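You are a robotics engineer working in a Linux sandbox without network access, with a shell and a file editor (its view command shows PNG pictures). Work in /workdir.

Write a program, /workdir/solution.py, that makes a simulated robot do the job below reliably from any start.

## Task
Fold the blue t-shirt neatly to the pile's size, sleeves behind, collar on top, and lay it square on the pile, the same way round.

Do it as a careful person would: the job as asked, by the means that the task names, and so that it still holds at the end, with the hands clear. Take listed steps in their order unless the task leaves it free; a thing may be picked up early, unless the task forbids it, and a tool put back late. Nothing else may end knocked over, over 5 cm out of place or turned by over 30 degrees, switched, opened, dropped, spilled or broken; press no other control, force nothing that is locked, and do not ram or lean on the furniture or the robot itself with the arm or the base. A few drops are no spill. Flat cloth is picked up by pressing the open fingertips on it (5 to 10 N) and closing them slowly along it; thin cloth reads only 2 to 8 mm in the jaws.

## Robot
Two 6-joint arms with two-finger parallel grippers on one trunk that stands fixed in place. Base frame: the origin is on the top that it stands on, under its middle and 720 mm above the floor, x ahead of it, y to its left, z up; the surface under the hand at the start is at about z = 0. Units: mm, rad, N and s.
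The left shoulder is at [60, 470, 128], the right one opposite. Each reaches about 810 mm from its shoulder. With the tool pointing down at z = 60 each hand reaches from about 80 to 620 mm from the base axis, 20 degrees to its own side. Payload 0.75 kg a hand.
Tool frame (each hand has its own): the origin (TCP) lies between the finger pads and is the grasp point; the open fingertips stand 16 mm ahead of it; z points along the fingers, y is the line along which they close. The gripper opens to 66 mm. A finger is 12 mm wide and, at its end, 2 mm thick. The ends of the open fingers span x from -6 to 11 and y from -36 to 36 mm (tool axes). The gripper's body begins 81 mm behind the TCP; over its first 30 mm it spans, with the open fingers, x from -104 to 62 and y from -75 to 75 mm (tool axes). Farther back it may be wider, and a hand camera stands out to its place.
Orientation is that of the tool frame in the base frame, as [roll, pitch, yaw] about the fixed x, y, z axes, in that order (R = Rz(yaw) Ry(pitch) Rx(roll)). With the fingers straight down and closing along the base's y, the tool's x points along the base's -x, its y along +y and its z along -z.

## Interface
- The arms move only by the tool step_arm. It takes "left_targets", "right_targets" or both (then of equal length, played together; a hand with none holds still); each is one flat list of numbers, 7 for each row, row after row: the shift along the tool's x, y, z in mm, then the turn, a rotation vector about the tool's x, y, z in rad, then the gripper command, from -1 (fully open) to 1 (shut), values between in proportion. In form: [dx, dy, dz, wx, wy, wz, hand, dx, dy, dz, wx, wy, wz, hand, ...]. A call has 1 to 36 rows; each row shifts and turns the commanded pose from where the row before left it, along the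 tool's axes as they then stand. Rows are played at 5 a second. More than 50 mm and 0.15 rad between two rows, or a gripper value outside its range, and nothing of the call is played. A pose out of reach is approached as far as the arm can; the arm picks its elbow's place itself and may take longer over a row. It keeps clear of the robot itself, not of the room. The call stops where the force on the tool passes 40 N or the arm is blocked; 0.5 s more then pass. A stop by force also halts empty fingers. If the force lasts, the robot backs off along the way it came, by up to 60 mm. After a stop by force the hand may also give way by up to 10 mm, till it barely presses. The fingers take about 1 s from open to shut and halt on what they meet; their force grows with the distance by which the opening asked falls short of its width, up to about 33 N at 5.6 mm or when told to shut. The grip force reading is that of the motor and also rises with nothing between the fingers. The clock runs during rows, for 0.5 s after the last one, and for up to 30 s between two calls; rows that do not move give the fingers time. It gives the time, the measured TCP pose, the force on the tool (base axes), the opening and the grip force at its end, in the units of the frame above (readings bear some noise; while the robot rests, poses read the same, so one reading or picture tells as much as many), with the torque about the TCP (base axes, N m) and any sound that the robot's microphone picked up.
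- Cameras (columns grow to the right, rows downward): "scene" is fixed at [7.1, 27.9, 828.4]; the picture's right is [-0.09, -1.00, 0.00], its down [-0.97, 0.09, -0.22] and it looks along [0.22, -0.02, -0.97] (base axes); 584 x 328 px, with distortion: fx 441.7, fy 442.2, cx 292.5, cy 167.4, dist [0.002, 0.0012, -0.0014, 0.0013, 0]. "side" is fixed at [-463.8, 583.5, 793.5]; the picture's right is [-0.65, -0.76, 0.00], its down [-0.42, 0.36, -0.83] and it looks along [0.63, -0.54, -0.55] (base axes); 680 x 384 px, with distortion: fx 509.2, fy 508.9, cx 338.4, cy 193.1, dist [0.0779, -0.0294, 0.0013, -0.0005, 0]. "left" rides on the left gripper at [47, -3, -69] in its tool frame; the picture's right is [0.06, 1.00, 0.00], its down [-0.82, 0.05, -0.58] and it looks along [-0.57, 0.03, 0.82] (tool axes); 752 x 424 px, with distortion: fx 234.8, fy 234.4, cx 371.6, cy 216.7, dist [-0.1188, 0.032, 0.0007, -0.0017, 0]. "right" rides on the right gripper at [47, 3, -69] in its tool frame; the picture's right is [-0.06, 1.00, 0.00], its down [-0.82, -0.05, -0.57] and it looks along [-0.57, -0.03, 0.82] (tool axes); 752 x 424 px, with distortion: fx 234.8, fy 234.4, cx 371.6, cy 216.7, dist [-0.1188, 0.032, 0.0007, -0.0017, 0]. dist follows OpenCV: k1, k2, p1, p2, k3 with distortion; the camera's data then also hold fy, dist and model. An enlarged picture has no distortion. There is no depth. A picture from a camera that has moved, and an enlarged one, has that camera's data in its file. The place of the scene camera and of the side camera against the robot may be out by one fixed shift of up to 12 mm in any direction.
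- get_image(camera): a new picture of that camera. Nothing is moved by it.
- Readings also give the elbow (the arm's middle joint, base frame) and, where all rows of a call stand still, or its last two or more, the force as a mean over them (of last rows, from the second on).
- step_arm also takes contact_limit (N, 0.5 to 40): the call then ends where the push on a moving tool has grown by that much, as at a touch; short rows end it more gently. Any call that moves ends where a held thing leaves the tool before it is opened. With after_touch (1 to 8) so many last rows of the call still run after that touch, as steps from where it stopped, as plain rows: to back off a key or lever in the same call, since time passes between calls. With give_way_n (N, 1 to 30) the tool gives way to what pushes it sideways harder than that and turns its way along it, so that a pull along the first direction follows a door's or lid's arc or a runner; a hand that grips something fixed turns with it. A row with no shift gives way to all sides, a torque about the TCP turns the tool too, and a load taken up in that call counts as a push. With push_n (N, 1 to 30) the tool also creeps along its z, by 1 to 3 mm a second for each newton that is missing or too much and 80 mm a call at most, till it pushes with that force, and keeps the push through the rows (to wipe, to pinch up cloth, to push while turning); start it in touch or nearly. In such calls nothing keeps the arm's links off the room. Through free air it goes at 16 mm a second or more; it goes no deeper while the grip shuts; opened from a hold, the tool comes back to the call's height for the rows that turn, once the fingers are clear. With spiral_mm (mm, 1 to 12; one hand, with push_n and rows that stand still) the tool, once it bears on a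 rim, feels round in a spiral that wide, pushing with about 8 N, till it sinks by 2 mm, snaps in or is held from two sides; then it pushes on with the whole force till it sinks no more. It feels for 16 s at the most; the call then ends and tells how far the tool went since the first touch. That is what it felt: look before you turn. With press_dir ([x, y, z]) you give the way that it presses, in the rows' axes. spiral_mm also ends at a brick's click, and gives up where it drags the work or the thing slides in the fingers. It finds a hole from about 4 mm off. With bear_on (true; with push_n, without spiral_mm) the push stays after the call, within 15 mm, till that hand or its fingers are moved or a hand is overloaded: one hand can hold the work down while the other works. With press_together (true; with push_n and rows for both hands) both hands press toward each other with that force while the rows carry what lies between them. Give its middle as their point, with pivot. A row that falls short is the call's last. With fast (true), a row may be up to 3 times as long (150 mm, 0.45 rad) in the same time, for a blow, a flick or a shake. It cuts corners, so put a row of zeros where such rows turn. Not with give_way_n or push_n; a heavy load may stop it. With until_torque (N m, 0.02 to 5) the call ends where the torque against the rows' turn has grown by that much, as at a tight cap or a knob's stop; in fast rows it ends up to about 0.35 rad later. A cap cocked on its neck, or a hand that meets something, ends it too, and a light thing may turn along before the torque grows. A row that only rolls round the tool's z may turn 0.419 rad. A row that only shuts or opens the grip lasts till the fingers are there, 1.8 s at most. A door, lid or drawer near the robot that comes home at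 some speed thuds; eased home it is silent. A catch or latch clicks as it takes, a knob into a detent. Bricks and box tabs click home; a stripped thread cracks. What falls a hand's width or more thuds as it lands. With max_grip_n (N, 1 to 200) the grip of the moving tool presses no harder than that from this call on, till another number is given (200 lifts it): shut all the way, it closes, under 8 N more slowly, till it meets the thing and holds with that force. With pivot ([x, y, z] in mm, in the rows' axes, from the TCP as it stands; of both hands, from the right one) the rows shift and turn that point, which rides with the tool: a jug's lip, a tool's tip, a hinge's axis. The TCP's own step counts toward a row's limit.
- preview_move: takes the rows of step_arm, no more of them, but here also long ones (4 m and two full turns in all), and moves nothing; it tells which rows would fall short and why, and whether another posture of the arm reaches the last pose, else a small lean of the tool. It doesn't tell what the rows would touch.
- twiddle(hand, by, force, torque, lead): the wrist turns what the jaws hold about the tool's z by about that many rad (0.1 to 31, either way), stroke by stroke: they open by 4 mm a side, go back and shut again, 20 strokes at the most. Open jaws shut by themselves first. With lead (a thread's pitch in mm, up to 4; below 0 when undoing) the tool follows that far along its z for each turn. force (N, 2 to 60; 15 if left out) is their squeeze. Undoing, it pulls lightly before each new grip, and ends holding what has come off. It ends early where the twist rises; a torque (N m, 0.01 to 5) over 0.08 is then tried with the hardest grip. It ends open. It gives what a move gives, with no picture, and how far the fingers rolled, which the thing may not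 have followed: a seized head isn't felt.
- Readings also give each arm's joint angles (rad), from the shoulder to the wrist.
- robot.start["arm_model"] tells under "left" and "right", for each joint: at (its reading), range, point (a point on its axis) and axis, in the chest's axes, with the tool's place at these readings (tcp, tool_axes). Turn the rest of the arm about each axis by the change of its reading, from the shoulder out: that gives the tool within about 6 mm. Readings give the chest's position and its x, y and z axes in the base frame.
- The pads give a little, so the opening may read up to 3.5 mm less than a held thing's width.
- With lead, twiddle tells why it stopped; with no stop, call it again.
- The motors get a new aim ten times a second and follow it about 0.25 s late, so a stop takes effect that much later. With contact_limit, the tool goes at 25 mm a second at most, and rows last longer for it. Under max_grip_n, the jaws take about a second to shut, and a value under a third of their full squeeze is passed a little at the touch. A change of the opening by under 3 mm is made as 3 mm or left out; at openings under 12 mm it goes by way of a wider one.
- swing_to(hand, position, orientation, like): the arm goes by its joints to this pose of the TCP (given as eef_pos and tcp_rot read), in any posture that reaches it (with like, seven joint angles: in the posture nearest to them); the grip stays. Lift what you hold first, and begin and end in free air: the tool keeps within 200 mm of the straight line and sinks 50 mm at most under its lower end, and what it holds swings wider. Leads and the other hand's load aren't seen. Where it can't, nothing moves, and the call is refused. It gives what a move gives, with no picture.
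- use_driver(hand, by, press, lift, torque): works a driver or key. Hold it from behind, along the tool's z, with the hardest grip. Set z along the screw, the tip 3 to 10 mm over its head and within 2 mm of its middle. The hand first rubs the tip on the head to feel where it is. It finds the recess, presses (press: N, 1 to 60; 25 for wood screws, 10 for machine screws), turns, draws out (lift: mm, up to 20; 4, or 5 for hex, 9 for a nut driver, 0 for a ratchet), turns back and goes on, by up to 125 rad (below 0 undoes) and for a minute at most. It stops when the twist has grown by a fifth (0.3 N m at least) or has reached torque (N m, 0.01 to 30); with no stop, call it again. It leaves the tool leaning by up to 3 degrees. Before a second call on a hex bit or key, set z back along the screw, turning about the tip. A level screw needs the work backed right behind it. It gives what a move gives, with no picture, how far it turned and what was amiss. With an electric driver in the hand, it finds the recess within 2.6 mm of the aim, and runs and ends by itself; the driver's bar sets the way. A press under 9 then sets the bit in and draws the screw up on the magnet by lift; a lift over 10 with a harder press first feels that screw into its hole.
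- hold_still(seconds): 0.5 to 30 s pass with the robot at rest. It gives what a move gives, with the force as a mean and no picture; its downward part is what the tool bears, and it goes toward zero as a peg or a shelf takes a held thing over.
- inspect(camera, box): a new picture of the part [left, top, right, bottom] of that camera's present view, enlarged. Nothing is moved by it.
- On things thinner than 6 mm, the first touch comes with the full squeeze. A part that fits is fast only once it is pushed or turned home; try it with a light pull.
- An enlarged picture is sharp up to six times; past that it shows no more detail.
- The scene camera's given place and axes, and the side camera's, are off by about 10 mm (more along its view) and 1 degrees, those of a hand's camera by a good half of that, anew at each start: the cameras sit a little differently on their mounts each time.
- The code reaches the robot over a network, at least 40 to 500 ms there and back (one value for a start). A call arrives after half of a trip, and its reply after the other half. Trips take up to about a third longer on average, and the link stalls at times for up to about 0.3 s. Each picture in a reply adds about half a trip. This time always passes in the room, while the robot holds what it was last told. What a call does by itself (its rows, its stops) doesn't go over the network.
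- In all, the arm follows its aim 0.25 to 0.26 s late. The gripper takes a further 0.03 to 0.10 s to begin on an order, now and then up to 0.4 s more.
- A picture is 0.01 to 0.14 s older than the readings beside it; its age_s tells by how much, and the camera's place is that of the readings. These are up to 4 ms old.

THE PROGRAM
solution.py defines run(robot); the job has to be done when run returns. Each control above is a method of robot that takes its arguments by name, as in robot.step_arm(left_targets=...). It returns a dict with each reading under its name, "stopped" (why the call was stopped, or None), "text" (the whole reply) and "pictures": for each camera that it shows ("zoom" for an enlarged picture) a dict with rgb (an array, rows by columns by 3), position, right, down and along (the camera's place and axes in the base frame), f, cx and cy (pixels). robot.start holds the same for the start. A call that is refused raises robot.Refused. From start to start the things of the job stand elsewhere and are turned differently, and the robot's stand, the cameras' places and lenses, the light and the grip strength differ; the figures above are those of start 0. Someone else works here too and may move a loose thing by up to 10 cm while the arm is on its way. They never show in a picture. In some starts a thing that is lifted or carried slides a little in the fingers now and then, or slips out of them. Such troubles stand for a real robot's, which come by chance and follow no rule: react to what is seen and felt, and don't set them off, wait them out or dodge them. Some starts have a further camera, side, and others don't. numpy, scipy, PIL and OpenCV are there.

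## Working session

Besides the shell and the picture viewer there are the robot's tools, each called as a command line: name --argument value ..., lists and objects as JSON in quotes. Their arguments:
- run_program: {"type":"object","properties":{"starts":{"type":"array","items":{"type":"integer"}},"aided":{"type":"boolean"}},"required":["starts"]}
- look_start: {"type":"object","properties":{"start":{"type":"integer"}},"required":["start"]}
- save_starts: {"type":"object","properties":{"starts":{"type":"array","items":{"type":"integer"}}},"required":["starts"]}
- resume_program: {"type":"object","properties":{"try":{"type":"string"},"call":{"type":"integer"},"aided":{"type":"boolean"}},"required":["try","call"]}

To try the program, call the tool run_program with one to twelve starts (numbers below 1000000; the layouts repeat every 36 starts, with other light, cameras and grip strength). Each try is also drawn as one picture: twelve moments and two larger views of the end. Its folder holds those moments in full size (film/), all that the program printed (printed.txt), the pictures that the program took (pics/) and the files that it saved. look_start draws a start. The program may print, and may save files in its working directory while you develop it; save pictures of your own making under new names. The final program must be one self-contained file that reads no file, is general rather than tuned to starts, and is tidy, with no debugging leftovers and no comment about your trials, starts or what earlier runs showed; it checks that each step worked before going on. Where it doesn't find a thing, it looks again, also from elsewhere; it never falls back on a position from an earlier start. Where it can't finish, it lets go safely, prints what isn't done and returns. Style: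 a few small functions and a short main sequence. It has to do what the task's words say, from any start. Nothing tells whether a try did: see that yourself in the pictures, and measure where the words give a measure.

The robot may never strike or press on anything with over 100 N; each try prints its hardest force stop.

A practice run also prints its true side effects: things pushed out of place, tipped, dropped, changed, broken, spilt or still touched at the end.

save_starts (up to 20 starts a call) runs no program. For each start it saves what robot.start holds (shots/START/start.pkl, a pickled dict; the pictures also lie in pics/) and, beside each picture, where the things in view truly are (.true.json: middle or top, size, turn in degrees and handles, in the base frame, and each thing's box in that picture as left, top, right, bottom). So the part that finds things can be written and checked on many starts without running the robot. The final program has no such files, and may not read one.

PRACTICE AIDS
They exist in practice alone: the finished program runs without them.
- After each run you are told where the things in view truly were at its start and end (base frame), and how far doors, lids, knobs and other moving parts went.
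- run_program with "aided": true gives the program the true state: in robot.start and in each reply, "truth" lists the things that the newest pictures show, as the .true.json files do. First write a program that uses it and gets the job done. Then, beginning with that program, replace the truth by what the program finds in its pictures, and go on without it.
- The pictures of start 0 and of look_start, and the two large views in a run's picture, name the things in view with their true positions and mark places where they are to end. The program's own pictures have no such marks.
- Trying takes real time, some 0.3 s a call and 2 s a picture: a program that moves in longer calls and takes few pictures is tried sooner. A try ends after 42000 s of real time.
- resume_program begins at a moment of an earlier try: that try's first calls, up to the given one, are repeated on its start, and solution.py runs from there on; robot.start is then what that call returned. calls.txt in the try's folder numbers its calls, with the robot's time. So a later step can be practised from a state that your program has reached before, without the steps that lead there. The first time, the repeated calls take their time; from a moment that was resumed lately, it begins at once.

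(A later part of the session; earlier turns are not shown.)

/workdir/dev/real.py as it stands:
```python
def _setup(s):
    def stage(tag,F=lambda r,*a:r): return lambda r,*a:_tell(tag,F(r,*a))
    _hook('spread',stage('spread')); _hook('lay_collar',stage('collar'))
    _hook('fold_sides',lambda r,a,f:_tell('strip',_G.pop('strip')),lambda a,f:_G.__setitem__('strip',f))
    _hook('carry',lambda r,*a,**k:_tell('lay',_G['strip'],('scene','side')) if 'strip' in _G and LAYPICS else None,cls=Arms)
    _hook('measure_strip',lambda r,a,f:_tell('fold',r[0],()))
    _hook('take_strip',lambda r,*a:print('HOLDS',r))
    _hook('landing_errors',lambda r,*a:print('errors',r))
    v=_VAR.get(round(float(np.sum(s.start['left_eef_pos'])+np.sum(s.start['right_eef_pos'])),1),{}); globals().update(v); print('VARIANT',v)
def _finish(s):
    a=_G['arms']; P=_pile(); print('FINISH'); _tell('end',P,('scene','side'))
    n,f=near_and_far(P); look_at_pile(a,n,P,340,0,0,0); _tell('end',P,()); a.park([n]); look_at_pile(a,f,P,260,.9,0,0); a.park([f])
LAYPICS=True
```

```bash
cd /workdir/dev; sed -n 430,860p core.py
```

```text
    def __init__(self, arms, name, colour, z):
        self.name, self.z = name, z
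        self.camera = self.picture = arms.robot.get_image(camera=name)["pictures"][name]
        self.rgb = cv2.GaussianBlur(self.picture["rgb"].astype(np.float32), (0, 0), 0.8)
        self.clear = np.ones(self.rgb.shape[:2], np.uint8)
        if name in HANDS:
            self.read_pose = arms.read_pose(name)
            arms.mounts[name] += mount_error(self.picture, self.read_pose, arms.opening(name))
            self.place_camera(arms)
            finger = np.array([(-16, -16), (10, -12), (330, 30), (450, 30), (450, 330), (60, 330), (-18, 25)])
            for side, tip in zip((-1, 1), project(self.camera, fingertips(arms.pose(name), arms.opening(name)))):
                cv2.fillPoly(self.clear, [np.int32(tip + finger * (side, 1))], 0)
        self.evidence = np.float32(colour(self) * self.clear)

    def place_camera(self, arms):
        """Allow for what is known by now of the joints' offsets and of the camera's mount."""
        position, rotation = displaced(self.name, self.read_pose, arms.offsets[self.name])
        turn, mount = rotation * self.read_pose[1].inv(), np.median(arms.mounts[self.name] or [(0, 0, 0)], 0)
        axes = {axis: turn.apply(self.picture[axis]) for axis in ("right", "down", "along")}
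        from_tool = turn.apply(self.picture["position"] - self.read_pose[0]) + rotation.apply(mount)
        self.camera = dict(self.picture, position=position + from_tool, **axes)

    def __call__(self, xy):
        pixels = project(self.camera, np.concatenate([xy, np.full_like(xy[..., :1], self.z)], -1))
        return cv2.remap(self.evidence, pixels.astype(np.float32), None, cv2.INTER_LINEAR)


def square(half, cell):
    line = np.arange(-int(half / cell), int(half / cell) + 1) * float(cell)
    return np.stack(np.meshgrid(line, line), -1)


def fit(view, outline, frame, spot, size, reach, span, cell=2):
    """Shift frame by up to reach and turn it by up to span till the outline, within size of its
    point spot, suits the view best. Gives that frame and the share of the outline that agrees."""
    grid = square(max(size), cell)
    inside = np.zeros(grid.shape[:2], np.uint8)
    cv2.fillPoly(inside, [np.int32(((np.array(outline) - spot) / cell + len(grid) // 2) * 16)], 1, shift=4)
    depth = cell * (cv2.distanceTransform(inside, cv2.DIST_L2, 5) - cv2.distanceTransform(1 - inside, cv2.DIST_L2, 5))
    window = np.clip(3 - 3 * np.linalg.norm(grid / size, axis=2), 0, 1)
    weights = np.float32(np.sign(depth) * np.exp(-(np.clip(depth, -99, 99) / 22) ** 2) * window)
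    best, search = (frame, -1), square(max(size) + reach, cell) + spot
    for turn in np.linspace(-span, span, 2 * int(span / 0.045) + 1):
        tried = frame.pinned(spot, frame.at(spot), turn)
        scores = cv2.matchTemplate(view(tried.at(search)), weights, cv2.TM_CCORR) / np.abs(weights).sum()
        _, score, _, at = cv2.minMaxLoc(scores)
        if score > best[1]:
            best = tried.pinned(spot, tried.at(spot + (np.array(at) - len(scores) // 2) * cell)), score
    return best


def edge(view, start, way, reach=150):
    """The distance from start along way at which the colour ends."""
    distances = np.arange(0.0, reach)
    band = start + distances[:, None, None] * way + np.arange(-12, 13, 3)[:, None] * left_of(way)
    return distances[np.argmax(np.cumsum(view(band).mean(1)))]


def home_in(arms, hand, grip, frame):
    """Bring a hand down over a grip, fitting its outline anew on the way; gives the goal for the pinch."""
    arms.rise([hand], 150)
    for z, doubt in ((150, grip.doubt), (105, (26, 0.15)), (62, (12, 0))):
        facing = frame.at(grip.facing) - frame.origin
        arms.move({hand: aim(frame.at(grip.point), z, heading(facing), facing * grip.lean, OPEN)})
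        frame, score = fit(View(arms, hand, blue, grip.z), grip.outline, frame, grip.spot, grip.size, *doubt)
        if score < 0.4:
            raise Trouble(grip.name + " was not found")
    return aim(frame.at(grip.point), 45, heading(facing), facing * grip.lean, grip.jaws)


def look_down(arms, hand, point, along, colour, z, height):
    """The view of a point on the level z from a hand that faces along or against the given way."""
    facing = unit(wrap(heading(along), heading(point - ARM_ROOT[hand][:2]), np.pi))
    arms.rise([hand], z + 75)
    arms.move({hand: aim(point + (32 - 0.21 * height) * facing, max(z + height, arms.goal[hand][2]),
                         heading(facing), (0, 0), OPEN)}, {hand: aim(z=z + height)})
    return View(arms, hand, colour, z)


def middle_across(arms, hand, point, along, height=60):
    """The middle of the folded shirt beside point, its width there and the view."""
    view = look_down(arms, hand, point, along, blue, 8, height)
    left, right = (edge(view, point, side * left_of(along)) for side in (1, -1))
    return point + left_of(along) * (left - right) / 2, left + right, view


def find_end(arms, hand, tip, out):
    """The middle of the folded shirt's end that points along out."""
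    for height in (140, 75):
        middle, _, view = middle_across(arms, hand, tip - 35 * out, out, height)
        tip = middle + out * (edge(view, middle - 30 * out, out) - 30)
    return tip


def find_heap(arms):
    """The crumpled shirt's frame, as the first camera that sees it well has it."""
    for name in ("scene", *HANDS):
        view = View(arms, name, blue, 12)
        heap, score = fit(view, HEAP, Frame((100, 0), np.pi / 2), (120, -15), (190, 150), 300, np.pi, 4)
        if score > 0.5:
            return heap
    raise Trouble("the crumpled shirt was not found")


def fit_pile(view, frame, reach, span):
    return fit(view, PILE, frame, (0, 0), (170, 190), reach, span, 4)


def look_at_pile(arms, hand, pile, distance, outward, sideways, turn, colour=pale, z=RIM_LEVEL):
    """Aim a hand's camera at the pile and give its view."""
    out = unit(heading(pile.origin - ARM_ROOT[hand][:2]))
    yaw = heading(out) + turn * SIDE[hand]
    lean = outward * out + sideways * SIDE[hand] * left_of(out) - 0.19 * unit(yaw)
    tcp = (*pile.origin, RIM_LEVEL) - orientation(lean, yaw).apply((47 - 0.19 * distance, 0, 0.98 * distance - 69))
    arms.move({hand: aim(tcp[:2], tcp[2], yaw, lean, OPEN)})
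    return View(arms, hand, colour, z)


def near_and_far(pile):
    return HANDS if pile.origin[1] > 0 else HANDS[::-1]


def rim_equations(view, seen, pile):
    """For each clear bit of the rim: its factors for the arm's offsets and the pile's x, y and turn, and its gap."""
    bits = [(a + (b - a) * share, left_of(unit(heading(b - a)))) for a, b in zip(RIM, RIM[1:])
            for share in np.linspace(0, 1, 2 * int(np.linalg.norm(b - a) / 12) + 1)[1::2]]
    (rim, outward), steps = map(np.array, zip(*bits)), np.arange(-12, 12.1, 0.5)
    sums = np.cumsum(view(seen.at(rim[:, None, :2] + outward[:, None] * (steps[:, None] - 0.25))), 1)
    found = np.c_[seen.at(rim[:, :2] + outward * steps[sums.argmax(1), None]), [view.z] * len(rim)]
    rim, outward = np.c_[pile.at(rim[:, :2]), rim[:, 2]], outward @ [pile.u, pile.v]
    rays = found - view.camera["position"]
    normals = np.c_[outward, -(rays[:, :2] * outward).sum(1) / rays[:, 2]]
    shifts = [np.cross(axis, found - point) for point, axis in zip(*joints(view.name, *view.read_pose))]
    shifts += [(-1, 0, 0), (0, -1, 0), np.cross(rim - (*pile.origin, 0), (0, 0, 1)), rim - found]
    clear = (sums.max(1) - np.maximum(sums[:, -1], 0) > 6) & (normals[:, 2] > 0)
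    return np.transpose([(normals * shift).sum(1) for shift in shifts])[clear]


def adjust(arms, pile, fits):
    """Alter the joints' offsets and the pile's place so that the fits of all views agree, outliers apart."""
    rows = []
    for view, seen in fits:
        own = rim_equations(view, seen, pile)
        rows.append(np.c_[own[:, :8] * (view.name == "left"), own[:, :8] * (view.name == "right"), own[:, 8:]])
    factors, gaps = np.vstack(rows)[:, :-1], np.vstack(rows)[:, -1]
    stiffness = np.diag((4 / np.r_[USUAL_OFFSETS, USUAL_OFFSETS, 100, 100, 1]) ** 2)
    pull, weights = stiffness @ np.r_[arms.offsets["left"], arms.offsets["right"], 0, 0, 0], 1
    for _ in range(10):
        change = np.linalg.solve(factors.T * weights @ factors + stiffness, factors.T * weights @ gaps - pull)
        weights = 1 / (1 + ((gaps - factors @ change) / 2.5) ** 2)
    arms.offsets = {"left": arms.offsets["left"] + change[:8], "right": arms.offsets["right"] + change[8:16]}
    return Frame(pile.origin + change[16:18], pile.angle + change[18])


def reconcile(arms, views, pile):
    """The pile's place by all views, which also settle which end is the collar."""
    pile = max(pile, Frame(pile.origin, pile.angle + np.pi),
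               key=lambda frame: sum(fit_pile(view, frame, 90, 0.25)[1] for view in views))
    for doubt in ((90, 0.25), (30, 0.1), (8, 0)):
        fits = [(view, *fit_pile(view, pile, *doubt)) for view in views]
        pile = adjust(arms, pile, [(view, seen) for view, seen, score in fits if score > 0.2])
        for view in views:
            view.place_camera(arms)
    return pile


def survey(arms, pile):
    """Look at the pile from many postures of both arms; this gives its place and the offsets of their joints."""
    views = []
    for hand, plan in zip(near_and_far(pile), (NEAR_VIEWS, FAR_VIEWS)):
        views += [look_at_pile(arms, hand, pile, *how) for how in plan]
        arms.park([hand])
    return reconcile(arms, views, pile)


def pile_guesses(arms):
    """Likely places of the pile as the parked hands and the scene camera see them, the best first."""
    fits = [fit_pile(View(arms, name, pale, RIM_LEVEL), Frame((200, 230 * side), 0), 140, np.pi)
            for hand, side in SIDE.items() for name in (hand, "scene")]
    return [frame for frame, _ in sorted(fits, key=lambda found: -found[1])]


def find_pile(arms):
    """The pile's frame, with v toward its collar."""
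    for guess in pile_guesses(arms):
        hand = near_and_far(guess)[0]
        pile, score = fit_pile(look_at_pile(arms, hand, guess, *NEAR_VIEWS[0]), guess, 120, np.pi)
        if score > 0.33:
            return survey(arms, pile)
        arms.park([hand])
    raise Trouble("the pile was not found")


def check_pile(arms, pile):
    """The pile's place, found anew if it has been moved."""
    hand = near_and_far(pile)[0]
    seen, score = fit_pile(look_at_pile(arms, hand, pile, *NEAR_VIEWS[0]), pile, 120, 0.5)
    arms.park([hand])
    stayed = score > 0.25 and np.abs(pile.inside(seen.at(RIM[:, :2])) - RIM[:, :2]).max() < 13
    return pile if stayed else find_pile(arms)


# ---------------------------------------------------------------- folding

def take(arms, frame, thickness=1, **grips):
    """Find and pinch the grips that are named for the hands, looking first where frame has them."""
    goals = {hand: home_in(arms, hand, grip, frame) for hand, grip in grips.items()}
    arms.pinch(goals, " and ".join(grip.name for grip in grips.values()), thickness)


def spread(arms, way):
    """Let the shirt hang by its cuffs and lay it face up with the hem toward x * way; the left hand lets go.
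    Gives the frame in which the hem is to be expected."""
    x, y, early, last = (330, 95, (-48, -44), 175) if way > 0 else (160, 130, (40, 10), 140)

    def hold(back, half, z, lean, **pace):
        return dict({hand: aim((x - way * back, y + side * half), z, -side * np.pi / 2, (0, -side * lean))
                     for hand, side in SIDE.items()}, **pace)

    arms.carry(dict({hand: aim(z=100) for hand in HANDS}, step=30), hold(way * (x - 270), 160, 280, 0.5),
               hold(way * (x - 270), 215, 420, 0.6))
    arms.carry(hold(early[0], 220, 415, 0.6), hold(early[1], 228, 365, 0.5, step=25), hold(0, 228, 320, 0.4, step=15))
    left_x = max(190, x - 225 * way)
    arms.carry(hold(90, 228, 260, 0.4),
               dict(left=aim((left_x, y + 228), last, lean=(0, -0.3)),
                    right=aim((max(135, x - 225 * way), y - 228), last)),
               dict(left=aim((left_x, y + 210), 150 if way > 0 else 70)))
    arms.let_go(["left"])
    arms.move(dict(left=aim((280, y + 170), 300, jaws=OPEN)))
    return Frame((0, 0), np.pi / 2 * (1 - way), way).pinned(HEM.point, (315, -15) if way > 0 else (162, 56))


def lay_collar(arms, way):
    """Hang the shirt by cuff and hem and lay its collar part flat; the right hand lets go.
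    Gives the frame in which the shoulder is to be expected."""
    y, cuff = (-200, (180, 120)) if way > 0 else (0, (160, 105))

    def spot(ahead, left):
        return 282 + way * ahead, y + left

    arms.carry(dict(left=aim(z=100), right=aim(z=200), step=30),
               dict(left=aim((270 + 40 * way, y + 170), 400, -np.pi / 2 * (1 + way / 2), (0, -0.3)),
                    right=aim((270 - 40 * way, y - 70), 300, np.pi / 2 * (1 + way / 2), (0, 0.2))),
               dict(left=aim(spot(-70, 215), 530, -np.pi / 2, (0, 0)),
                    right=aim(spot(-70, -90), 430, np.pi / 2 * (1 + way), (0, 0))),
               dict(left=aim(spot(-165, 198), 480), right=aim(spot(-160, -120), 405), step=25))
    arms.carry(dict(left=aim(spot(-140, 216), 365), right=aim(spot(-130, -100), 290)),
               dict(left=aim(spot(-20, 360), 150), right=aim(spot(*cuff), 70)), step=35)
    arms.let_go(["right"])
    return Frame((0, 0), np.pi / 2 + 0.3 * way, way).pinned(SHOULDER.point, spot(80, 44))


def free_place(pile, way):
    """Where the long folded strip can lie clear of the pile, in reach of both hands."""
    angle, middle, shift = (1.47, (287, -85), (0, -1)) if way > 0 else (2.1, (290, 55), (0.3, 1))
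    rim = pile.at(square(1, 0.2).reshape(-1, 2) * (95, 112))
    for distance in range(0, 200, 5):
        strip = Frame(middle + distance * np.array(shift), angle, way)
        if (np.abs(strip.inside(rim)) > (139, 223)).any(1).all():
            return strip.pinned((0, STRIP_LENGTH / 2), strip.origin)
    raise Trouble("there is no room beside the pile")


def landing_errors(arms, strip):
    """For each hand: how much farther along u than planned the first side's edge has come to lie."""
    planned = {"right": (60 - 8 * strip.flip, 112), "left": (-25 - 5 * strip.flip, 400)}
    return {hand: np.clip(edge(View(arms, hand, blue, 3), strip.at((u - 35, v)), strip.u, 70) - 35, -20, 20)
            for hand, (u, v) in planned.items()}


def fold_sides(arms, strip):
    """Hang the shirt by one side and lay it down to and fro, so that both sides come to lie under it.
    The way back is suited to where the first side has landed."""
    errors = dict.fromkeys(HANDS, 0)

    def hold(u, z, lean=0.0, dip=0.0, **pace):
        """The wider pinch at the hem has used up more cloth, so that hand keeps nearer to where the cloth lands."""
        places = {"right": (u, SHOULDER.point[1] - 3, z),
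                  "left": (u - 14 * lean, HEM.point[1] + 6 + 3 * strip.flip, z - 10 + 20 * lean - dip)}
        goals = {}
        for hand, (u, v, z) in places.items():
            facing = -strip.v * SIDE[hand]
            goals[hand] = aim(strip.at((u + 1.1 * errors[hand], v)), z * (1 + errors[hand] / 380), heading(facing),
                              0.15 * facing - lean * strip.u)
        return dict(goals, **pace)

    y, dip = arms.goal["left"][1], 7 * (strip.flip > 0)
    arms.carry(dict(left=aim(z=200), right=aim(z=100), step=30),
               dict(left=aim((280, y - 12), 390, -np.pi / 2, (0, -0.2)),
                    right=aim((280, y - 382), 390, np.pi / 2, (0, 0.2))),
               hold(131, 369))
    arms.carry(hold(131, 369, dip=dip, rows=3), hold(27, 304, dip=dip), step=30)
    arms.carry(hold(-73, 226), hold(-104, 191), step=30)
    errors = landing_errors(arms, strip)
    arms.carry(hold(-107, 187), hold(-87, 177), hold(-50, 152, 0.1), hold(4, 120, 0.3), hold(44, 90, 0.5), step=25)
    arms.carry(hold(77, 54, 0.5), hold(92, 26, 0.5, step=12), step=25)
    arms.let_go(HANDS, away=strip.u * 12)


def measure_strip(arms, strip):
    """The strip's frame, with its origin where it is to be doubled, and its width there."""
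    collar = find_end(arms, "right", strip.at((0, 4)), -strip.v)
    arms.park(["right"])
    hem = find_end(arms, "left", strip.at((0, STRIP_LENGTH)), strip.v)
    if abs(np.linalg.norm(hem - collar) - STRIP_LENGTH) > 70:
        raise Trouble("the shirt does not lie flat with its sides folded")
    along = unit(heading(hem - collar))
    expected = collar + along * (FOLDED_LENGTH - 2)
    middle, width, _ = middle_across(arms, "left", expected, along)
    arms.park(["left"])
    if abs(width - STRIP_WIDTH) > 30:
        middle, width = expected, STRIP_WIDTH
    return Frame(middle, heading(-along)), width


def astride(frame, holds, v, z, lifted=0.0, jaws=KEEP, **pace):
    """Goals for both hands, facing each other across the v axis of frame and shifted together into reach.
    holds has the u of each hand's fingertips and its lean; the second hand leans more if it has to make room.
    As the strip is lifted (0 to 1), both lean farther inward, which keeps its sides from swinging open."""
    goals, least = {}, 0
    for hand, (u, lean) in holds.items():
        inward = -np.sign(u) * frame.u
        goals[hand] = aim(frame.at((u, v)), z, heading(inward), inward * max(lean + 0.2 * lifted, least), jaws)
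        taken = nearest_lean(hand, goals[hand])
        goals[hand][:3] += tilt(taken).apply((0, 0, TO_TIPS))
        least = 1.2 - taken @ inward
    shift = sum(into_reach(hand, goal[:2], goal[2]) for hand, goal in goals.items())
    for goal in goals.values():
        goal[:2] += shift
    return dict(goals, **pace)


def take_strip(arms, fold, width, near, far):
    """Pinch the strip where each side lies under it. The hand from the pile's side leans as little as lets it face
    squarely across. Gives the holds as they have come out, drawn a little apart."""
    half = np.clip(43.5 + 0.25 * (width - STRIP_WIDTH), 42.5, 46)
    for lean in (0.31, 0.37, 0.43, 0.49, 0.55):
        holds = {far: (-half, 0.89), near: (half, lean)}
        goals = astride(fold, holds, 0, 32, jaws=62)
        if abs(wrap(levelled(near, goals[near])[3] - goals[near][3])) < 0.1:
            break
    arms.move(astride(fold, holds, 0, 190), astride(fold, holds, 0, 70))
    arms.pinch(goals, "the strip", thickness=4.2, force=9, farther=-7)
    for hand, (u, lean) in holds.items():
        position, rotation = arms.pose(hand)
        holds[hand] = fold.inside((position + rotation.apply((0, 0, TO_TIPS)))[:2])[0] + 3 * np.sign(u), lean
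    return holds


def against_swing(pile, holds, high, way):
    """The pile's frame, turned about its folded end against the swing of the hanging collar end. That goes toward
    the side that was folded last, or away from the far hand if that has to lean more for the sake of its reach."""
    far, folded_end = near_and_far(pile)[1], (0, -FOLDED_LENGTH / 2)
    goal = astride(pile, holds, 154, high, 1)[far]
    more_lean = (nearest_lean(far, goal) - goal[4:6]) @ pile.u
    return pile.pinned(folded_end, pile.at(folded_end), np.interp(more_lean, (0, 0.25), (-0.03 * way, 0.045)))


def lay_on_pile(arms, fold, width, pile, way):
    """Lift the strip across its middle, so that it hangs doubled, and lay it down from the collar on."""
    holds, high = take_strip(arms, fold, width, *near_and_far(pile)), PILE_TOP + FOLDED_LENGTH + 14
    pile = against_swing(pile, holds, high, way)
    first, last, turn = fold.at((0, 110 if pile.v[0] > 0 else 0)), pile.at((0, 154)), wrap(pile.angle - fold.angle)
    arms.carry(astride(fold, holds, 10, 82, step=25),
               *[astride(Frame(first + (last - first) * share, fold.angle + turn * share), holds, 0, high, share)
                 for share in np.linspace(0, 1, 5)], step=30)
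    for v, z, lifted in ((152, 221, 1), (139, 208, 1), (80, 176, 1), (-20, 81, 0.6), (-77, 37, 0), (-94, 26, 0)):
        arms.true_up_together()
        arms.carry(astride(pile, holds, v, PILE_TOP + z, lifted, rows=3), step=25)
    arms.let_go(HANDS, away=-pile.v * 15)


def misfit(view, pile):
    """By how much the folded shirt's edges and size differ from the pile's at the most."""
    differences = []
    for way, size in zip((pile.u, pile.v), PILE_SIZE):
        starts = pile.origin + np.outer((-55, 0, 55), left_of(way))
        gaps = [max(edge(view, start, side * way) for start in starts) - size / 2 for side in (-1, 1)]
        differences += [*gaps, sum(gaps)]
    return np.abs(differences).max()


def check_result(arms, pile):
    """Look at the folded shirt from above, a second time in case it is overexposed."""
    arms.park()
    for colour in (blue, blue_or_glare):
        if misfit(look_at_pile(arms, near_and_far(pile)[0], pile, *NEAR_VIEWS[0], colour, PILE_TOP + 15), pile) <= 25:
            return
    raise Trouble("the shirt does not lie within 25 mm of the pile's size and edges")


def fold_shirt(arms):
    """The whole job. way is 1 where the shirt's hem is to be spread away from the robot, and -1 where toward it."""
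    arms.park()
    pile = find_pile(arms)
    heap = find_heap(arms)
    way = -np.sign(heap.u[1])
    take(arms, heap, left=CUFFS[int(way < 0)], right=CUFFS[int(way > 0)])
    take(arms, spread(arms, way), thickness=2.65, left=HEM)
    take(arms, lay_collar(arms, way), right=SHOULDER)
    strip = free_place(pile, way)
    fold_sides(arms, strip)
    fold, width = measure_strip(arms, strip)
    pile = check_pile(arms, pile)
    lay_on_pile(arms, fold, width, pile, way)
    check_result(arms, pile)


def run(robot):
    arms = Arms(robot)
    try:
        fold_shirt(arms)
    except (Trouble, robot.Refused) as trouble:
        print("Not done:", trouble)
        with suppress(Trouble, robot.Refused):
            arms.put_down()
    with suppress(Trouble, robot.Refused):
        arms.park()
```

```bash
cd /workdir/dev; ls; echo; cat ly.py; echo; cat pk.py; echo; cat mk.py
```

```text
b1.py
b2.py
b3.py
c1.py
c2.py
c3.py
c4.py
c5.py
cf.py
cmp.py
core.py
core_v1.py
core_v10.py
core_v11.py
core_v12.py
core_v13.py
core_v14.py
core_v2.py
core_v3.py
core_v4.py
core_v5.py
core_v6.py
core_v7.py
core_v8.py
core_v9.py
dry.sh
e10.py
e11.py
e12.py
e2.py
e3.py
e4.py
e5.py
e6.py
e7.py
e8.py
e9.py
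el.py
endv.py
er.py
exa.py
exb.py
f1.py
fake.py
first.py
fl.py
fr.py
fr2.py
g1.py
g2.py
g3.py
g4.py
g5.py
geo.py
gh.py
ghost.py
grips.py
gv.py
gw.py
h1.py
h2.py
hp.py
hv.py
j1.py
k1.py
k10.py
k2.py
k3.py
k4.py
k5.py
k6.py
k7.py
k8.py
k9.py
kc.py
kin.py
lay.py
ld.py
le.py
leans.py
lg.py
lib0.py
lib1.py
lv.py
ly.py
m1.py
m2.py
mk.py
mounts.pkl
nk.py
nl.py
o1.py
o2.py
o3.py
of.py
off.py
oldblue.py
p1.py
p13.py
p14.py
pk.py
pm.py
probe.py
probe2.py
pt.py
q1.py
q10.py
q11.py
q2.py
q3.py
q4.py
q5.py
q6.py
q7.py
q8.py
q9.py
r.sh
r1.py
real.py
ref.pkl
rg.py
rg2.py
rg3.py
rs.py
rs2.py
see.py
seg.py
sf.py
sh.py
sheet.py
show.py
shv.py
sl.py
spy.py
stv.py
sv.py
sw.py
sz.py
t1.py
t2.py
t3.py
t4.py
t5.py
tb.py
tops.py
tp.py
wv.py
yw.py

from off import *
import re
# cloth's marks during the to-and-fro lay-down (strip frame): far hem, held hem, far cuff, held cuff, neck
run=sys.argv[1]; A={}
for d in sorted(glob.glob(f'/workdir/runs/{run}_*'),key=lambda d:int(d.split('start')[-1])):
    k=d.split('start')[-1]; T=open(d+'/log.txt').read(); m=[np.array(eval(x)) for x in re.findall(r'TRUTH (?:lay|strip) (\[\[.*?\]\])',T)]
    P=pile_of(pics(run,k)); b=P.v[0]<0; A[k]=(b,np.array([x[[1,0,2,3,4] if b else [0,1,3,2,4]] for x in m]))
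for i in map(int,sys.argv[2].split(',')):
    print('stage',i)
    for b in(0,1):
        for k,(bb,m) in A.items():
            if bb==b and len(m)>i: print('  ','AB'[b],k.rjust(2),' | '.join('%4d %4d %3d'%tuple(p) for p in m[i]))

from off import *
import re
# packet's outline from the last overhead picture, in the true pile frame
def packet(run,k):
    d=f'/workdir/runs/{run}_start{k}'; P=pics(run,k); L=pickle.load(open(d+'/log.pkl','rb')); S=Still(); O=[e[1] for e in L if e[0]=='offsets']
    if O: S.offsets=O[-1]
    Q=[p for p in P if ('_finish' in p[0] or 'check_result' in p[0]) and p[1] in HANDS]
    if not Q: return
    Q=[p for p in Q if '_finish' in p[0]] or Q
    for p in P[2:16]:
        if p[1]==Q[0][1]: S.view(p,blue,0)
    F=pile_of(P[::-1]) or Frame(*[e[1:] for e in L if e[0]=='pile'][-1]); V=S.view(Q[0],blue,55)
    E=np.array([[edge(V,F.at((0,v)),s*F.u) for s in(-1,1)] for v in(-85,-40,0,40,60,78)])
    ends=[edge(V,F.at((0,0)),-F.v),edge(V,F.at((0,0)),F.v)]
    return E,ends,F
if __name__=='__main__':
  for run in sys.argv[1:]:
    for d in sorted(glob.glob(f'/workdir/runs/{run}_*'),key=lambda d:int(d.split('start')[-1])):
        k=d.split('start')[-1]; r=packet(run,k)
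        if not r: continue
        E,ends,F=r; T=open(d+'/log.txt').read(); w=[int(float(x)) for x in re.findall(r'WIDTH ([\d.]+)',T)]
        print(run,k.rjust(3),'AB'[int(F.v[0]<0)],'strip',[w[1],w[4],w[3]] if len(w)>4 else w,'widths',E.sum(1).astype(int),'extent',E.max(0).astype(int),int(E.max(0).sum()),'ends',np.int32(ends),int(sum(ends)))

"mk.py 'starts:dict' ... -> dev solution with per-start variants"
import sys,pickle,numpy as np
V={}
for a in sys.argv[1:]:
    ks,d=a.split(':',1)
    for k in ks.split(','):
        s=pickle.load(open(f'/workdir/shots/{k}/start.pkl','rb')); V.setdefault(round(float(np.sum(s['left_eef_pos'])+np.sum(s['right_eef_pos'])),1),{}).update(eval('dict(%s)'%d))
open('/workdir/solution.py','w').write(''.join(open(f).read() for f in('core.py','spy.py','real.py'))+'_VAR=%r\n'%V)
```

```bash
cd /workdir; ls runs | sed 's/_start.*//' | sort | uniq -c | tail -12; ls runs/040_start294; df -h /workdir /tmp | cat; nproc; cat runs/040_start294/log.txt | cut -c1-220 | head -120
```

```text
     12 029
     12 030
      1 031
      1 032
      1 033
     12 034
     12 035
     12 036
      1 037
      1 038
     12 039
     12 040
calls.txt
film
film.png
log.pkl
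log.txt
pics
printed.txt
solution.py
Filesystem      Size  Used Avail Use% Mounted on
/dev/vda        252G  3.8G   78G   5% /
/dev/vda        252G  3.8G   78G   5% /
2
VARIANT {}
1 park wall 2 clock 3.4 
    l cmd [213. 371. 319.] off [-0.1 -0.6  0.7] rot [ 0.  -0.6  0.1] tilt 12 cross 0 F [6.2, -3.2, 6.2] w 66.1 gf 0
    r cmd [ 213. -371.  319.] off [ 1.  -2.3  1. ] rot [ 1.  -0.3 -0.2] tilt 14 cross -0 F [5.6, 2.0, 5.6] w 66.1 gf 0
    FIT 0.29 moved [ -16.7 -127.2] turn 86
      vs truth [-506.3  -40.5] 77
    FIT 0.27 moved [  80.8 -141.9] turn 89
      vs truth [-412.3  -70.2] 80
    FIT 0.57 moved [ -4.2 -17.4] turn 13
      vs truth [-22.4  -6. ] 4
    FIT 0.66 moved [6.4 9.3] turn 10
      vs truth [-7.7 18.8] 1
  PILE guess [-7.7 18.8] turn 1.4
  PILE guess [-22.4  -6. ] turn 4.0
  PILE guess [-506.3  -40.5] turn 77.1
  PILE guess [-412.3  -70.2] turn 79.7
6 find_pile.look_at_pile wall 2 clock 9.5 
    r cmd [ 228. -207.  298.] off [-1.5  0.1 -0.7] rot [-0.1  0.   0.6] tilt 11 cross -0 F [-5.7, -9.1, -8.7] w 66.1 gf 0
    FIT 0.66 moved [  1.3 -28. ] turn 3
      vs truth [-5.8 -9.2] 4
8 find_pile.survey.look_at_pile wall 1 clock 11.7 
    r cmd [ 197. -215.  299.] off [ 3.5  1.6 -1.8] rot [-1.   0.2 -0.6] tilt 11 cross -0 F [5.9, 11.4, 8.5] w 66.1 gf 0
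10 find_pile.survey.look_at_pile wall 3 clock 16.4 
    r cmd [ 129. -223.  145.] off [-1.2 -1.4  2.3] rot [ 0.7 -0.1 -0.6] tilt 22 cross 2 F [0.5, 1.7, 5.1] w 66.1 gf 0
12 find_pile.survey.look_at_pile wall 2 clock 21.0 
    r cmd [ 208. -196.  152.] off [-3.  -1.3  0. ] rot [-0.3 -0.   0.9] tilt 20 cross -0 F [-3.9, -10.5, -5.1] w 66.1 gf 0
14 find_pile.survey.look_at_pile wall 3 clock 25.7 
    r cmd [ 231. -280.  147.] off [ 1.9  0.7 -1.9] rot [0.3 0.3 0.3] tilt 25 cross -3 F [9.2, 6.7, -0.5] w 66.1 gf 0
16 find_pile.survey.look_at_pile wall 1 clock 28.1 
    r cmd [ 255. -288.  287.] off [-1.8 -1.1 -1.5] rot [ 0.4 -0.2 -0.4] tilt 22 cross -2 F [-8.5, -2.7, -7.2] w 66.1 gf 0
18 find_pile.survey.park wall 3 clock 33.4 
    r cmd [ 214. -371.  319.] off [-1.  1.  3.] rot [-0.   0.  -0.3] tilt 12 cross 0 F [4.7, 2.9, 7.3] w 66.1 gf 0
19 find_pile.survey.look_at_pile wall 2 clock 37.3 
    l cmd [199. -77. 238.] off [ 0.9  3.9 -1.7] rot [ 0.7 -0.2  0. ] tilt 40 cross 40 F [-4.5, 13.6, -5.3] w 66.1 gf 0
21 find_pile.survey.look_at_pile wall 2 clock 41.8 
    l cmd [150. -59. 231.] off [ 0.7 -3.  -9. ] rot [ 1.5  0.2 -0.3] tilt 40 cross 0 F [3.8, -17.0, 2.2] w 66.1 gf 0
23 find_pile.survey.look_at_pile wall 1 clock 44.1 
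    l cmd [ 206. -165.  131.] off [0.  4.9 0.3] rot [ 0.1 -0.3  0.4] tilt 44 cross -15 F [-7.9, 17.0, -2.1] w 66.1 gf 0
25 find_pile.survey.look_at_pile wall 2 clock 48.2 
    l cmd [ 200. -167.  133.] off [-0.3 -1.1  1.8] rot [0.  0.5 0.1] tilt 38 cross -37 F [-6.6, 20.9, -2.3] w 66.1 gf 0
27 find_pile.survey.look_at_pile wall 1 clock 50.6 
    l cmd [184. -81. 255.] off [-2.6 -3.5 -7.2] rot [ 0.2 -0.  -0.4] tilt 39 cross -33 F [5.1, -18.1, 3.4] w 66.1 gf 0
29 find_pile.survey.park wall 2 clock 55.4 
    l cmd [215. 370. 324.] off [-0.4  1.6 -2.6] rot [-0.7  1.1  0.4] tilt 14 cross -0 F [1.0, -0.5, -6.4] w 66.1 gf 0
  VOTE 0.500 0.471 scores [68 48 49 49 68 56 55 41 36 57]
  MOUNT [(4, array([-16.1,   2.3,  23.5])), (6, array([ 1.8,  2.3, -7.5]))]
  OFFSETS [-0.7 -0.4 -0.3  3.4  0.  -0.1  1.1 -0.2] [-1.  -0.   0.2 -2.7 -0.   1.2 -0.2  0.5]
  PILE near [10.9  7.8] turn 0.1
    FIT 0.84 moved [ 40.2 102.8] turn 112
31 take.home_in wall 2 clock 59.4 
    l cmd [208. 185. 142.] off [-0.5  1.7  0.6] rot [ 0.5 -0.1 -0. ] tilt 16 cross -2 F [0.4, 0.7, 3.9] w 66.1 gf 0
    FIT 0.84 moved [-5.7  6.3] turn -3
33 take.home_in wall 1 clock 61.4 
    l cmd [205. 179.  98.] off [2.6 0.1 4.8] rot [-0.5 -0.3  0.4] tilt 17 cross -2 F [0.9, -1.4, 6.0] w 66.1 gf 0
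    FIT 0.78 moved [-0. -2.] turn 0
35 take.home_in wall 1 clock 63.3 
    l cmd [208. 182.  55.] off [-1.3 -2.2  4.7] rot [-0.6 -0.1 -0.7] tilt 17 cross -2 F [0.4, -1.0, 5.8] w 66.1 gf 0
    FIT 0.64 moved [2. 0.] turn 0
37 take.home_in wall 2 clock 66.8 
    r cmd [287.  -4. 152.] off [-0.3 -4.8 -3.3] rot [-1.  -0.1  0.2] tilt 19 cross 1 F [-8.5, -13.3, -4.1] w 66.1 gf 0
    FIT 0.84 moved [-13.7   6.7] turn -3
39 take.home_in wall 1 clock 68.8 
    r cmd [288. -22. 116.] off [-0.9  2.  -9.5] rot [-1.   0.4  0.3] tilt 20 cross 1 F [10.8, 16.1, -0.8] w 66.1 gf 0
    FIT 0.86 moved [0. 2.] turn 0
41 take.home_in wall 1 clock 70.8 
    r cmd [284. -23.  59.] off [ 0.6 -0.4  6.4] rot [ 0.7 -0.1 -0.3] tilt 20 cross 1 F [1.9, 1.8, 4.8] w 66.1 gf 0
    FIT 0.71 moved [-2.  0.] turn 0
43 take.pinch wall 6 clock 73.0 
    l cmd [208. 184.  38.] off [-0.2 -1.3  3.6] rot [-0.6 -0.4  0.1] tilt 17 cross -1 F [0.0, -2.2, 5.5] w 44.1 gf 0
    r cmd [287. -26.  42.] off [-1.   3.3  6.3] rot [0.2 0.  0.3] tilt 20 cross 1 F [0.6, 2.2, 5.0] w 49.9 gf 0
44 take.pinch wall 15 clock 74.7 
    l cmd [209. 185.  16.] off [ 2.1 -2.2  4.2] rot [-0.3  0.  -0.4] tilt 17 cross -2 F [-0.8, -0.4, 8.5] w 44.1 gf 0
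    r cmd [287. -26.  20.] off [0.4 1.5 6.4] rot [ 0.2 -0.2  0.1] tilt 19 cross 1 F [2.5, 2.8, 5.6] w 49.9 gf 0
45 take.pinch.press_and_shut wall 69 clock 79.5 
    l cmd [209. 185.  16.] off [ 0.5 -5.8  3.5] rot [-1.  -0.6  0.3] tilt 18 cross -1 F [0.1, -2.0, 14.8] w 3.2 gf 32
    r cmd [287. -26.  20.] off [-1.8  1.3  1.2] rot [0.9 0.1 0.1] tilt 20 cross 1 F [-1.3, -1.2, 13.1] w 3.5 gf 32
46 spread wall 52 clock 82.8 
    l cmd [272. 339. 424.] off [-0.8  0.3 -6.5] rot [-0.   0.4  0.6] tilt 37 cross -0 F [-5.6, -1.2, -10.7] w 3.2 gf 32
    r cmd [257. -76. 423.] off [-2.2 -4.3 -4.9] rot [ 0.1 -0.2  0.4] tilt 36 cross 0 F [-8.3, -9.9, -14.7] w 3.2 gf 33
47 spread wall 36 clock 85.5 
    l cmd [157. 349. 321.] off [-0.9  0.3  2.6] rot [-0.6 -0.1  0.3] tilt 26 cross -0 F [4.4, -0.1, 7.1] w 3.2 gf 32
    r cmd [145. -91. 317.] off [-1.2 -2.8  6.3] rot [ 0.8 -0.4  0.6] tilt 25 cross 1 F [1.3, 1.3, 4.7] w 3.2 gf 33
48 spread wall 43 clock 88.3 
    l cmd [383. 335.  65.] off [-0.6  2.2  4.3] rot [-0.3  0.1  0.6] tilt 20 cross -1 F [1.9, -0.2, 4.7] w 3.2 gf 32
    r cmd [378. -83. 144.] off [-4.6 -2.7 -1.2] rot [0.1 0.4 0.5] tilt 26 cross 1 F [-9.7, -8.5, -2.3] w 3.2 gf 33
49 spread.let_go.open_jaws wall 16 clock 89.6 
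    l cmd [383. 335.  65.] off [-0.7  2.1  3.4] rot [-0.3  0.1  0.8] tilt 20 cross -1 F [1.2, 0.1, 5.5] w 3.2 gf 32
50 spread.let_go.open_jaws wall 15 clock 90.9 
    l cmd [383. 335.  64.] off [-0.6  1.2  3.8] rot [-0.4 -0.2  0.1] tilt 20 cross -0 F [1.5, 0.1, 5.0] w 30.2 gf 0
51 spread.let_go wall 16 clock 92.5 
    l cmd [387. 333. 137.] off [-1.3  2.1 -7.5] rot [0.3 1.1 0.3] tilt 20 cross -0 F [0.1, -0.4, -7.5] w 30.2 gf 0
52 spread wall 18 clock 94.4 
    l cmd [276. 292. 305.] off [ 1.4 -1.2 -6.6] rot [ 0.3  0.7 -0. ] tilt 20 cross -1 F [1.6, 0.1, -6.8] w 66.1 gf 0
  TRUTH spread [[-134, 385, 3], [153, 430, 4], [236, 191, 128], [-162, 164, 12], [72, 165, 2]] top 155.0 corners [[153, 430], [249, 188], [-186, 141], [-146, 385]]
54 take.home_in wall 28 clock 98.5 
    l cmd [155.  54. 143.] off [-2.1  2.2 -3. ] rot [ 0.9 -0.2 -0. ] tilt 11 cross 2 F [-1.1, 12.1, -2.9] w 66.1 gf 0
    FIT 0.79 moved [-9.5 -3.8] turn -11
56 take.home_in wall 11 clock 100.5 
    l cmd [167.  65.  96.] off [ 0.4 -0.6 -0.8] rot [ 0.5 -0.1  0.8] tilt 11 cross 1 F [1.7, -11.2, 0.4] w 66.1 gf 0
    FIT 0.77 moved [-2. -4.] turn 0
58 take.home_in wall 9 clock 102.2 
    l cmd [171.  67.  50.] off [-1.1 -2.4  9.7] rot [-1.  -0.2 -0.8] tilt 11 cross 0 F [-0.3, -2.7, 4.1] w 66.1 gf 0
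    FIT 0.72 moved [-2.  0.] turn 0
60 take.pinch wall 13 clock 104.5 
    l cmd [172.  70.  33.] off [-0.5 -1.3  3.9] rot [-0.7  0.1 -0.2] tilt 11 cross 0 F [-0.8, -2.0, 5.4] w 60.0 gf 0
61 take.pinch wall 13 clock 106.1 
    l cmd [172.  71.  12.] off [ 0.5 -1.8  5.6] rot [-0.3 -0.1  0. ] tilt 11 cross 1 F [0.2, -2.2, 4.7] w 60.0 gf 0
62 take.pinch.press_and_shut wall 46 clock 110.5 
    l cmd [172.  71.  12.] off [ 1.4 -4.   3.1] rot [-0.9 -0.8  0.1] tilt 12 cross 0 F [-0.3, 0.9, 12.4] w 3.8 gf 33
63 lay_collar wall 79 clock 117.1 
    l cmd [449. 190. 476.] off [-2.   1.3 -6.4] rot [-0.1  0.9  0.5] tilt 45 cross 33 F [-11.5, 8.2, -15.2] w 3.5 gf 33
    r cmd [ 432. -105.  407.] off [-0.3 -2.8  0.7] rot [-0.   0.5  0.4] tilt 37 cross 26 F [-14.5, -12.9, -17.7] w 3.2 gf 34
64 lay_collar wall 53 clock 121.8 
    l cmd [297. 353. 147.] off [-2.1  0.7  1.2] rot [0.2 0.7 0.2] tilt 3 cross -1 F [9.1, -4.3, 2.2] w 3.5 gf 34
    r cmd [102. 109.  69.] off [-0.8 -1.3 -0.4] rot [-0.3 -0.4  0.8] tilt 2 cross 0 F [-1.6, -27.8, -3.2] w 3.2 gf 34
65 lay_collar.let_go.open_jaws wall 16 clock 123.2 
    r cmd [102. 109.  69.] off [-1.  -0.2  1.6] rot [-0.2 -0.3  0.7] tilt 2 cross 1 F [-0.9, -10.4, 0.5] w 3.2 gf 32
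66 lay_collar.let_go.open_jaws wall 20 clock 124.8 
    r cmd [102. 109.  70.] off [-1.3 -1.  -5.9] rot [-0.5 -0.2  0.5] tilt 2 cross 0 F [2.2, 22.1, 3.7] w 30.2 gf 0
67 lay_collar.let_go wall 24 clock 126.5 
```

```bash
cd /workdir/dev; cat spy.py; echo ------; cat real.py; grep -n "TRUTH\|LAND\|WIDTH" ../runs/040_start318/log.txt | cut -c1-250
```

```text
# ======================= dev only =======================
import sys as _sys, time as _time, pickle as _pickle, traceback as _tb
np.set_printoptions(suppress=True,precision=1,linewidth=200)
_LOG=open('log.txt','w'); _REC=[]; _G={}
def print(*a):
    _LOG.write(' '.join(map(str,a))+'\n'); _LOG.flush()
_BODY=np.array([[x,y,z] for x in np.linspace(-104,62,6) for y in np.linspace(-75,75,5) for z in(-81,-111)]+[[x,y,z] for x in(47,85) for y in(-22,22) for z in(-55,-100)]+[[x,y,z] for x in(-30,30) for y in(-30,30) for z in(-160,-200,-230)]+[[0,y,z] for y in(-36,36) for z in(-40,16)])
_W={}
def _where():
    f=_sys._getframe(2); n=[]
    while f and f.f_code.co_name not in('run','_run'):
        if f.f_code.co_name not in('move','carry','picture','__init__','<dictcomp>','<listcomp>','_w','<lambda>','fold_shirt','carry_exactly'): n.append(f.f_code.co_name)
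        f=f.f_back
    return '.'.join(n[::-1])
def _warn(tag,poses):
    P={h:p+R.apply(_BODY) for h,(p,R) in poses.items()}; d={'hands':np.linalg.norm(P['left'][:,None]-P['right'],axis=2).min()-30}
    for h,Q in P.items():
        x=np.interp(Q[:,2],[100,420],[0,-100]); d['pole'+h[0]]=(np.hypot(Q[:,0]-x,Q[:,1])-np.where(Q[:,2]<105,48,22)).min()-20
        d['window'+h[0]]=570-Q[:,0].max(); d['base'+h[0]]=np.linalg.norm((Q-ARM_ROOT[h])[:,:2],axis=1).min()-70
    for k,v in d.items():
        if v<_W.get((tag,k),0): _W[tag,k]=v
class Spy:
    def __init__(s,robot): s.r=robot; s.start=robot.start; s.Refused=robot.Refused; s.truth=robot.start.get('truth'); s.n=0; s.dry=type(robot).__name__=='Fake'
    def step_arm(s,**a):
        tag=_where(); t0=_time.time(); A=_G['arms']; r=s.r.step_arm(**a); s.n+=1
        print('%d %s wall %.0f clock %s %s'%(s.n,tag,_time.time()-t0,r.get('clock'),r['stopped'] or ''))
        for h in HANDS:
            if h+'_targets' in a:
                R=Rotation.from_euler('xyz',r[h+'_tcp_rot']); M=R.as_matrix()
                print('    %s cmd %s off %s rot %s tilt %.0f cross %.0f F %s w %.1f gf %.0f'%(h[0],A.sent[h][0].round(),r[h+'_eef_pos']-A.sent[h][0],np.degrees((R*A.sent[h][1].inv()).as_rotvec()),np.degrees(np.arccos(np.clip(-M[2,2],-1,1))),np.degrees(np.arcsin(M[2,1])),r[h+'_force'],r[h+'_gripper_width'],r[h+'_grip_force']))
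        x=[e for e in r['text'].split('chest axes')[1].split('\n')[1:] if e.strip()]+[e for e in r['text'].split('clock')[0].split('\n') if e.strip() and not s.dry]
        if x and x!=_G.get('x'): print('    TEXT',' '.join(x)[:400])
        _G['x']=x; _REC.append((tag,{k:v for k,v in r.items() if k not in('text','pictures')},dict(A.goal)))
        return r
    def get_image(s,camera):
        r=s.r.get_image(camera=camera); s.n+=1
        if r.get('truth'): s.truth=r['truth']
        _REC.append(('pic '+camera,{k:v for k,v in r['pictures'][camera].items() if k!='rgb'},r.get('truth'),_where())); return r
    def __getattr__(s,k): return getattr(s.r,k)
def _shirt():
    T=[t for t in _G['spy'].truth or [] if 'blue' in t['name']]; return T[0] if T else None
def _pile():
    if _G['spy'].dry and 'pile' not in _G: _G['pile']=Frame((75,215),np.radians(151))
    T=sorted([t for t in _G['spy'].truth or [] if 'folded' in t['name']],key=lambda t:-t['centre'][2])
    if T and T[0]['centre'][2]>25: _G['pile']=Frame(T[0]['centre'][:2],np.radians(T[0]['yaw']+90))
    return _G.get('pile')
def _tell(tag,F=None,cams=('scene',)):
    for c in cams:
        if c!='side' or c in _G['spy'].start['pictures']: _G['spy'].get_image(camera=c)
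    t=_shirt()
    if t: print('  TRUTH',tag,[[*(F.inside(p[:2]) if F else np.array(p[:2])).round().astype(int).tolist(),int(p[2])] for p in(*t['own_corners'],t['neck'])],'top',t['top_z'],'corners',[(F.inside(p[:2]) if F else np.array(p[:2])).round().astype(int).tolist() for p in t['corners']])
def _hook(name,after=None,before=None,cls=None):
    f=getattr(cls,name) if cls else globals()[name]
    def _w(*a,**k):
        if before: before(*a,**k)
        r=f(*a,**k); q=after(r,*a,**k) if after else None
        return r if q is None else q
    setattr(cls,name,_w) if cls else globals().__setitem__(name,_w)
def _fit(r,view,outline,frame,spot,*a):
    if _G.get('quiet'): _G['quiet'].append(r[1]); return (frame,1) if _G['spy'].dry else None
    print('    FIT %.2f moved'%r[1],frame.inside(r[0].at(spot))-spot,'turn %.0f'%np.degrees(r[0].angle-frame.angle)); _REC.append(('fit',r[0].origin,r[0].angle,r[0].flip,r[1])); _G['frame']=r[0]
    if outline is PILE and _pile(): print('      vs truth',_pile().inside(r[0].at(spot))-spot,'%.0f'%np.degrees(wrap(r[0].angle-_pile().angle)))
    if _G['spy'].dry and a[1]<150: return frame,1
def _reconciled(r,arms,views,pile):
    q=np.array(_G.pop('quiet')[1:]).reshape(5,-1); print('  VOTE %.3f %.3f'%(q[0].mean(),q[1].mean()),'scores',(q[-1]*100).astype(int)); print('  MOUNT',[(len(m),np.median(m,0)) for m in arms.mounts.values() if m])
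    if _G['spy'].dry: arms.offsets={h:np.zeros(8) for h in HANDS}
    print('  OFFSETS',*[np.degrees(o) for o in arms.offsets.values()]); _REC.append(('offsets',dict(arms.offsets))); return _pilecheck('near',r)
def _pilecheck(tag,F):
    P=_pile()
    if P: print('  PILE',tag,P.inside(F.origin),'turn %.1f'%np.degrees(wrap(F.angle-P.angle)))
    _REC.append(('pile',F.origin,F.angle))
    if _G['spy'].dry: return P
_plan=Arms.plan
def _plan2(s,leg,hands,step):
    tag=_where().replace('._plan2','')
    for row in _plan(s,leg,hands,step): _warn(tag,row[1]); yield row
Arms.plan=_plan2
_hook('__init__',lambda r,s,robot:_G.__setitem__('arms',s),cls=Arms)
_hook('fit',_fit)
_hook('pile_guesses',lambda r,a:[_pilecheck('guess',g) or g for g in r])
_hook('reconcile',_reconciled,lambda *a:_G.__setitem__('quiet',[0]))
_hook('find_end',lambda r,a,h,tip,out:print('    END moved',Frame(tip,heading(out)).inside(r)) or (tip if _G['spy'].dry or _G.get('ghost') else None))
_hook('middle_across',lambda r,a,h,p,*k:print('    WIDTH',r[1]) or ((p,180,r[2]) if _G['spy'].dry or _G.get('ghost') else None))
_hook('free_place',lambda r,*a:print('  STRIP at',r.origin))
_run=run
def run(robot):
    _G['spy']=s=Spy(robot); t0=_time.time(); _pile()
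    try: _setup(s); _run(s); _finish(s)
    except Exception: print('CRASH',_tb.format_exc())
    print('WARN',' '.join('%s/%s:%d'%(*k,v) for k,v in _W.items() if v<-10)); print('total wall %.0f'%(_time.time()-t0)); _pickle.dump(_REC,open('log.pkl','wb'))
def _finish(s): pass
------
def _setup(s):
    def stage(tag,F=lambda r,*a:r): return lambda r,*a:_tell(tag,F(r,*a))
    _hook('spread',stage('spread')); _hook('lay_collar',stage('collar'))
    _hook('fold_sides',lambda r,a,f:_tell('strip',_G.pop('strip')),lambda a,f:_G.__setitem__('strip',f))
    _hook('carry',lambda r,*a,**k:_tell('lay',_G['strip'],('scene','side')) if 'strip' in _G and LAYPICS else None,cls=Arms)
    _hook('measure_strip',lambda r,a,f:_tell('fold',r[0],()))
    _hook('take_strip',lambda r,*a:print('HOLDS',r))
    _hook('landing_errors',lambda r,*a:print('errors',r))
    v=_VAR.get(round(float(np.sum(s.start['left_eef_pos'])+np.sum(s.start['right_eef_pos'])),1),{}); globals().update(v); print('VARIANT',v)
def _finish(s):
    a=_G['arms']; P=_pile(); print('FINISH'); _tell('end',P,('scene','side'))
    n,f=near_and_far(P); look_at_pile(a,n,P,340,0,0,0); _tell('end',P,()); a.park([n]); look_at_pile(a,f,P,260,.9,0,0); a.park([f])
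LAYPICS=True
94:  TRUTH spread [[150, 408, 3], [-131, 422, 15], [-186, 258, 45], [205, 225, 155], [42, 219, 2]] top 172.0 corners [[-125, 430], [-186, 258], [232, 221], [161, 413]]
122:  TRUTH collar [[95, 395, 113], [38, 364, 2], [-157, 198, 3], [220, 125, 8], [8, 16, 2]] top 161.0 corners [[241, 139], [104, 394], [-160, 198], [-48, 11]]
144:  TRUTH lay [[150, 414, 311], [125, 400, 119], [104, 92, 24], [144, 81, 231], [132, -3, 266]] top 365.0 corners [[158, 416], [129, 419], [128, -19], [128, -19]]
148:  TRUTH lay [[43, 421, 241], [13, 405, 42], [72, 83, 2], [46, 80, 168], [29, -3, 204]] top 302.0 corners [[53, 420], [11, 414], [23, -21], [28, -16]]
152:  TRUTH lay [[-90, 425, 134], [-35, 412, 2], [67, 86, 4], [-85, 84, 55], [-105, -2, 89]] top 187.0 corners [[-22, 416], [-116, 423], [-103, -20], [67, 86]]
157:  TRUTH lay [[43, 425, 40], [-34, 413, 2], [69, 88, 2], [-10, 90, 5], [-1, -4, 32]] top 97.0 corners [[55, 425], [-87, 417], [-76, -3], [65, 6]]
161:  TRUTH lay [[76, 423, 1], [-31, 412, 2], [73, 92, 1], [-6, 89, 5], [28, -1, 2]] top 32.0 corners [[101, 422], [-74, 417], [-50, -6], [108, 9]]
171:  TRUTH strip [[76, 421, 2], [-30, 411, 2], [73, 92, 1], [-6, 89, 5], [26, 0, 2]] top 28.0 corners [[106, 422], [-73, 417], [-51, -5], [125, 25]]
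174:    WIDTH 189.0
177:    WIDTH 192.0
185:    WIDTH 190.0
188:    WIDTH 193.0
192:    WIDTH 211.0
197:  TRUTH fold [[-58, -184, 2], [49, -178, 2], [-43, 145, 1], [36, 145, 5], [7, 235, 2]] top 28.0 corners [[-88, -184], [92, -185], [85, 237], [-92, 214]]
262:  TRUTH end [[-67, 61, 49], [32, 45, 49], [13, 62, 48], [3, 56, 52], [-11, 114, 43]] top 78.0 corners [[108, -94], [77, 121], [-117, 74], [-66, -119]]
265:  TRUTH end [[-67, 61, 49], [32, 45, 49], [13, 62, 48], [3, 56, 52], [-11, 114, 43]] top 78.0 corners [[108, -94], [77, 121], [-117, 74], [-66, -119]]
```

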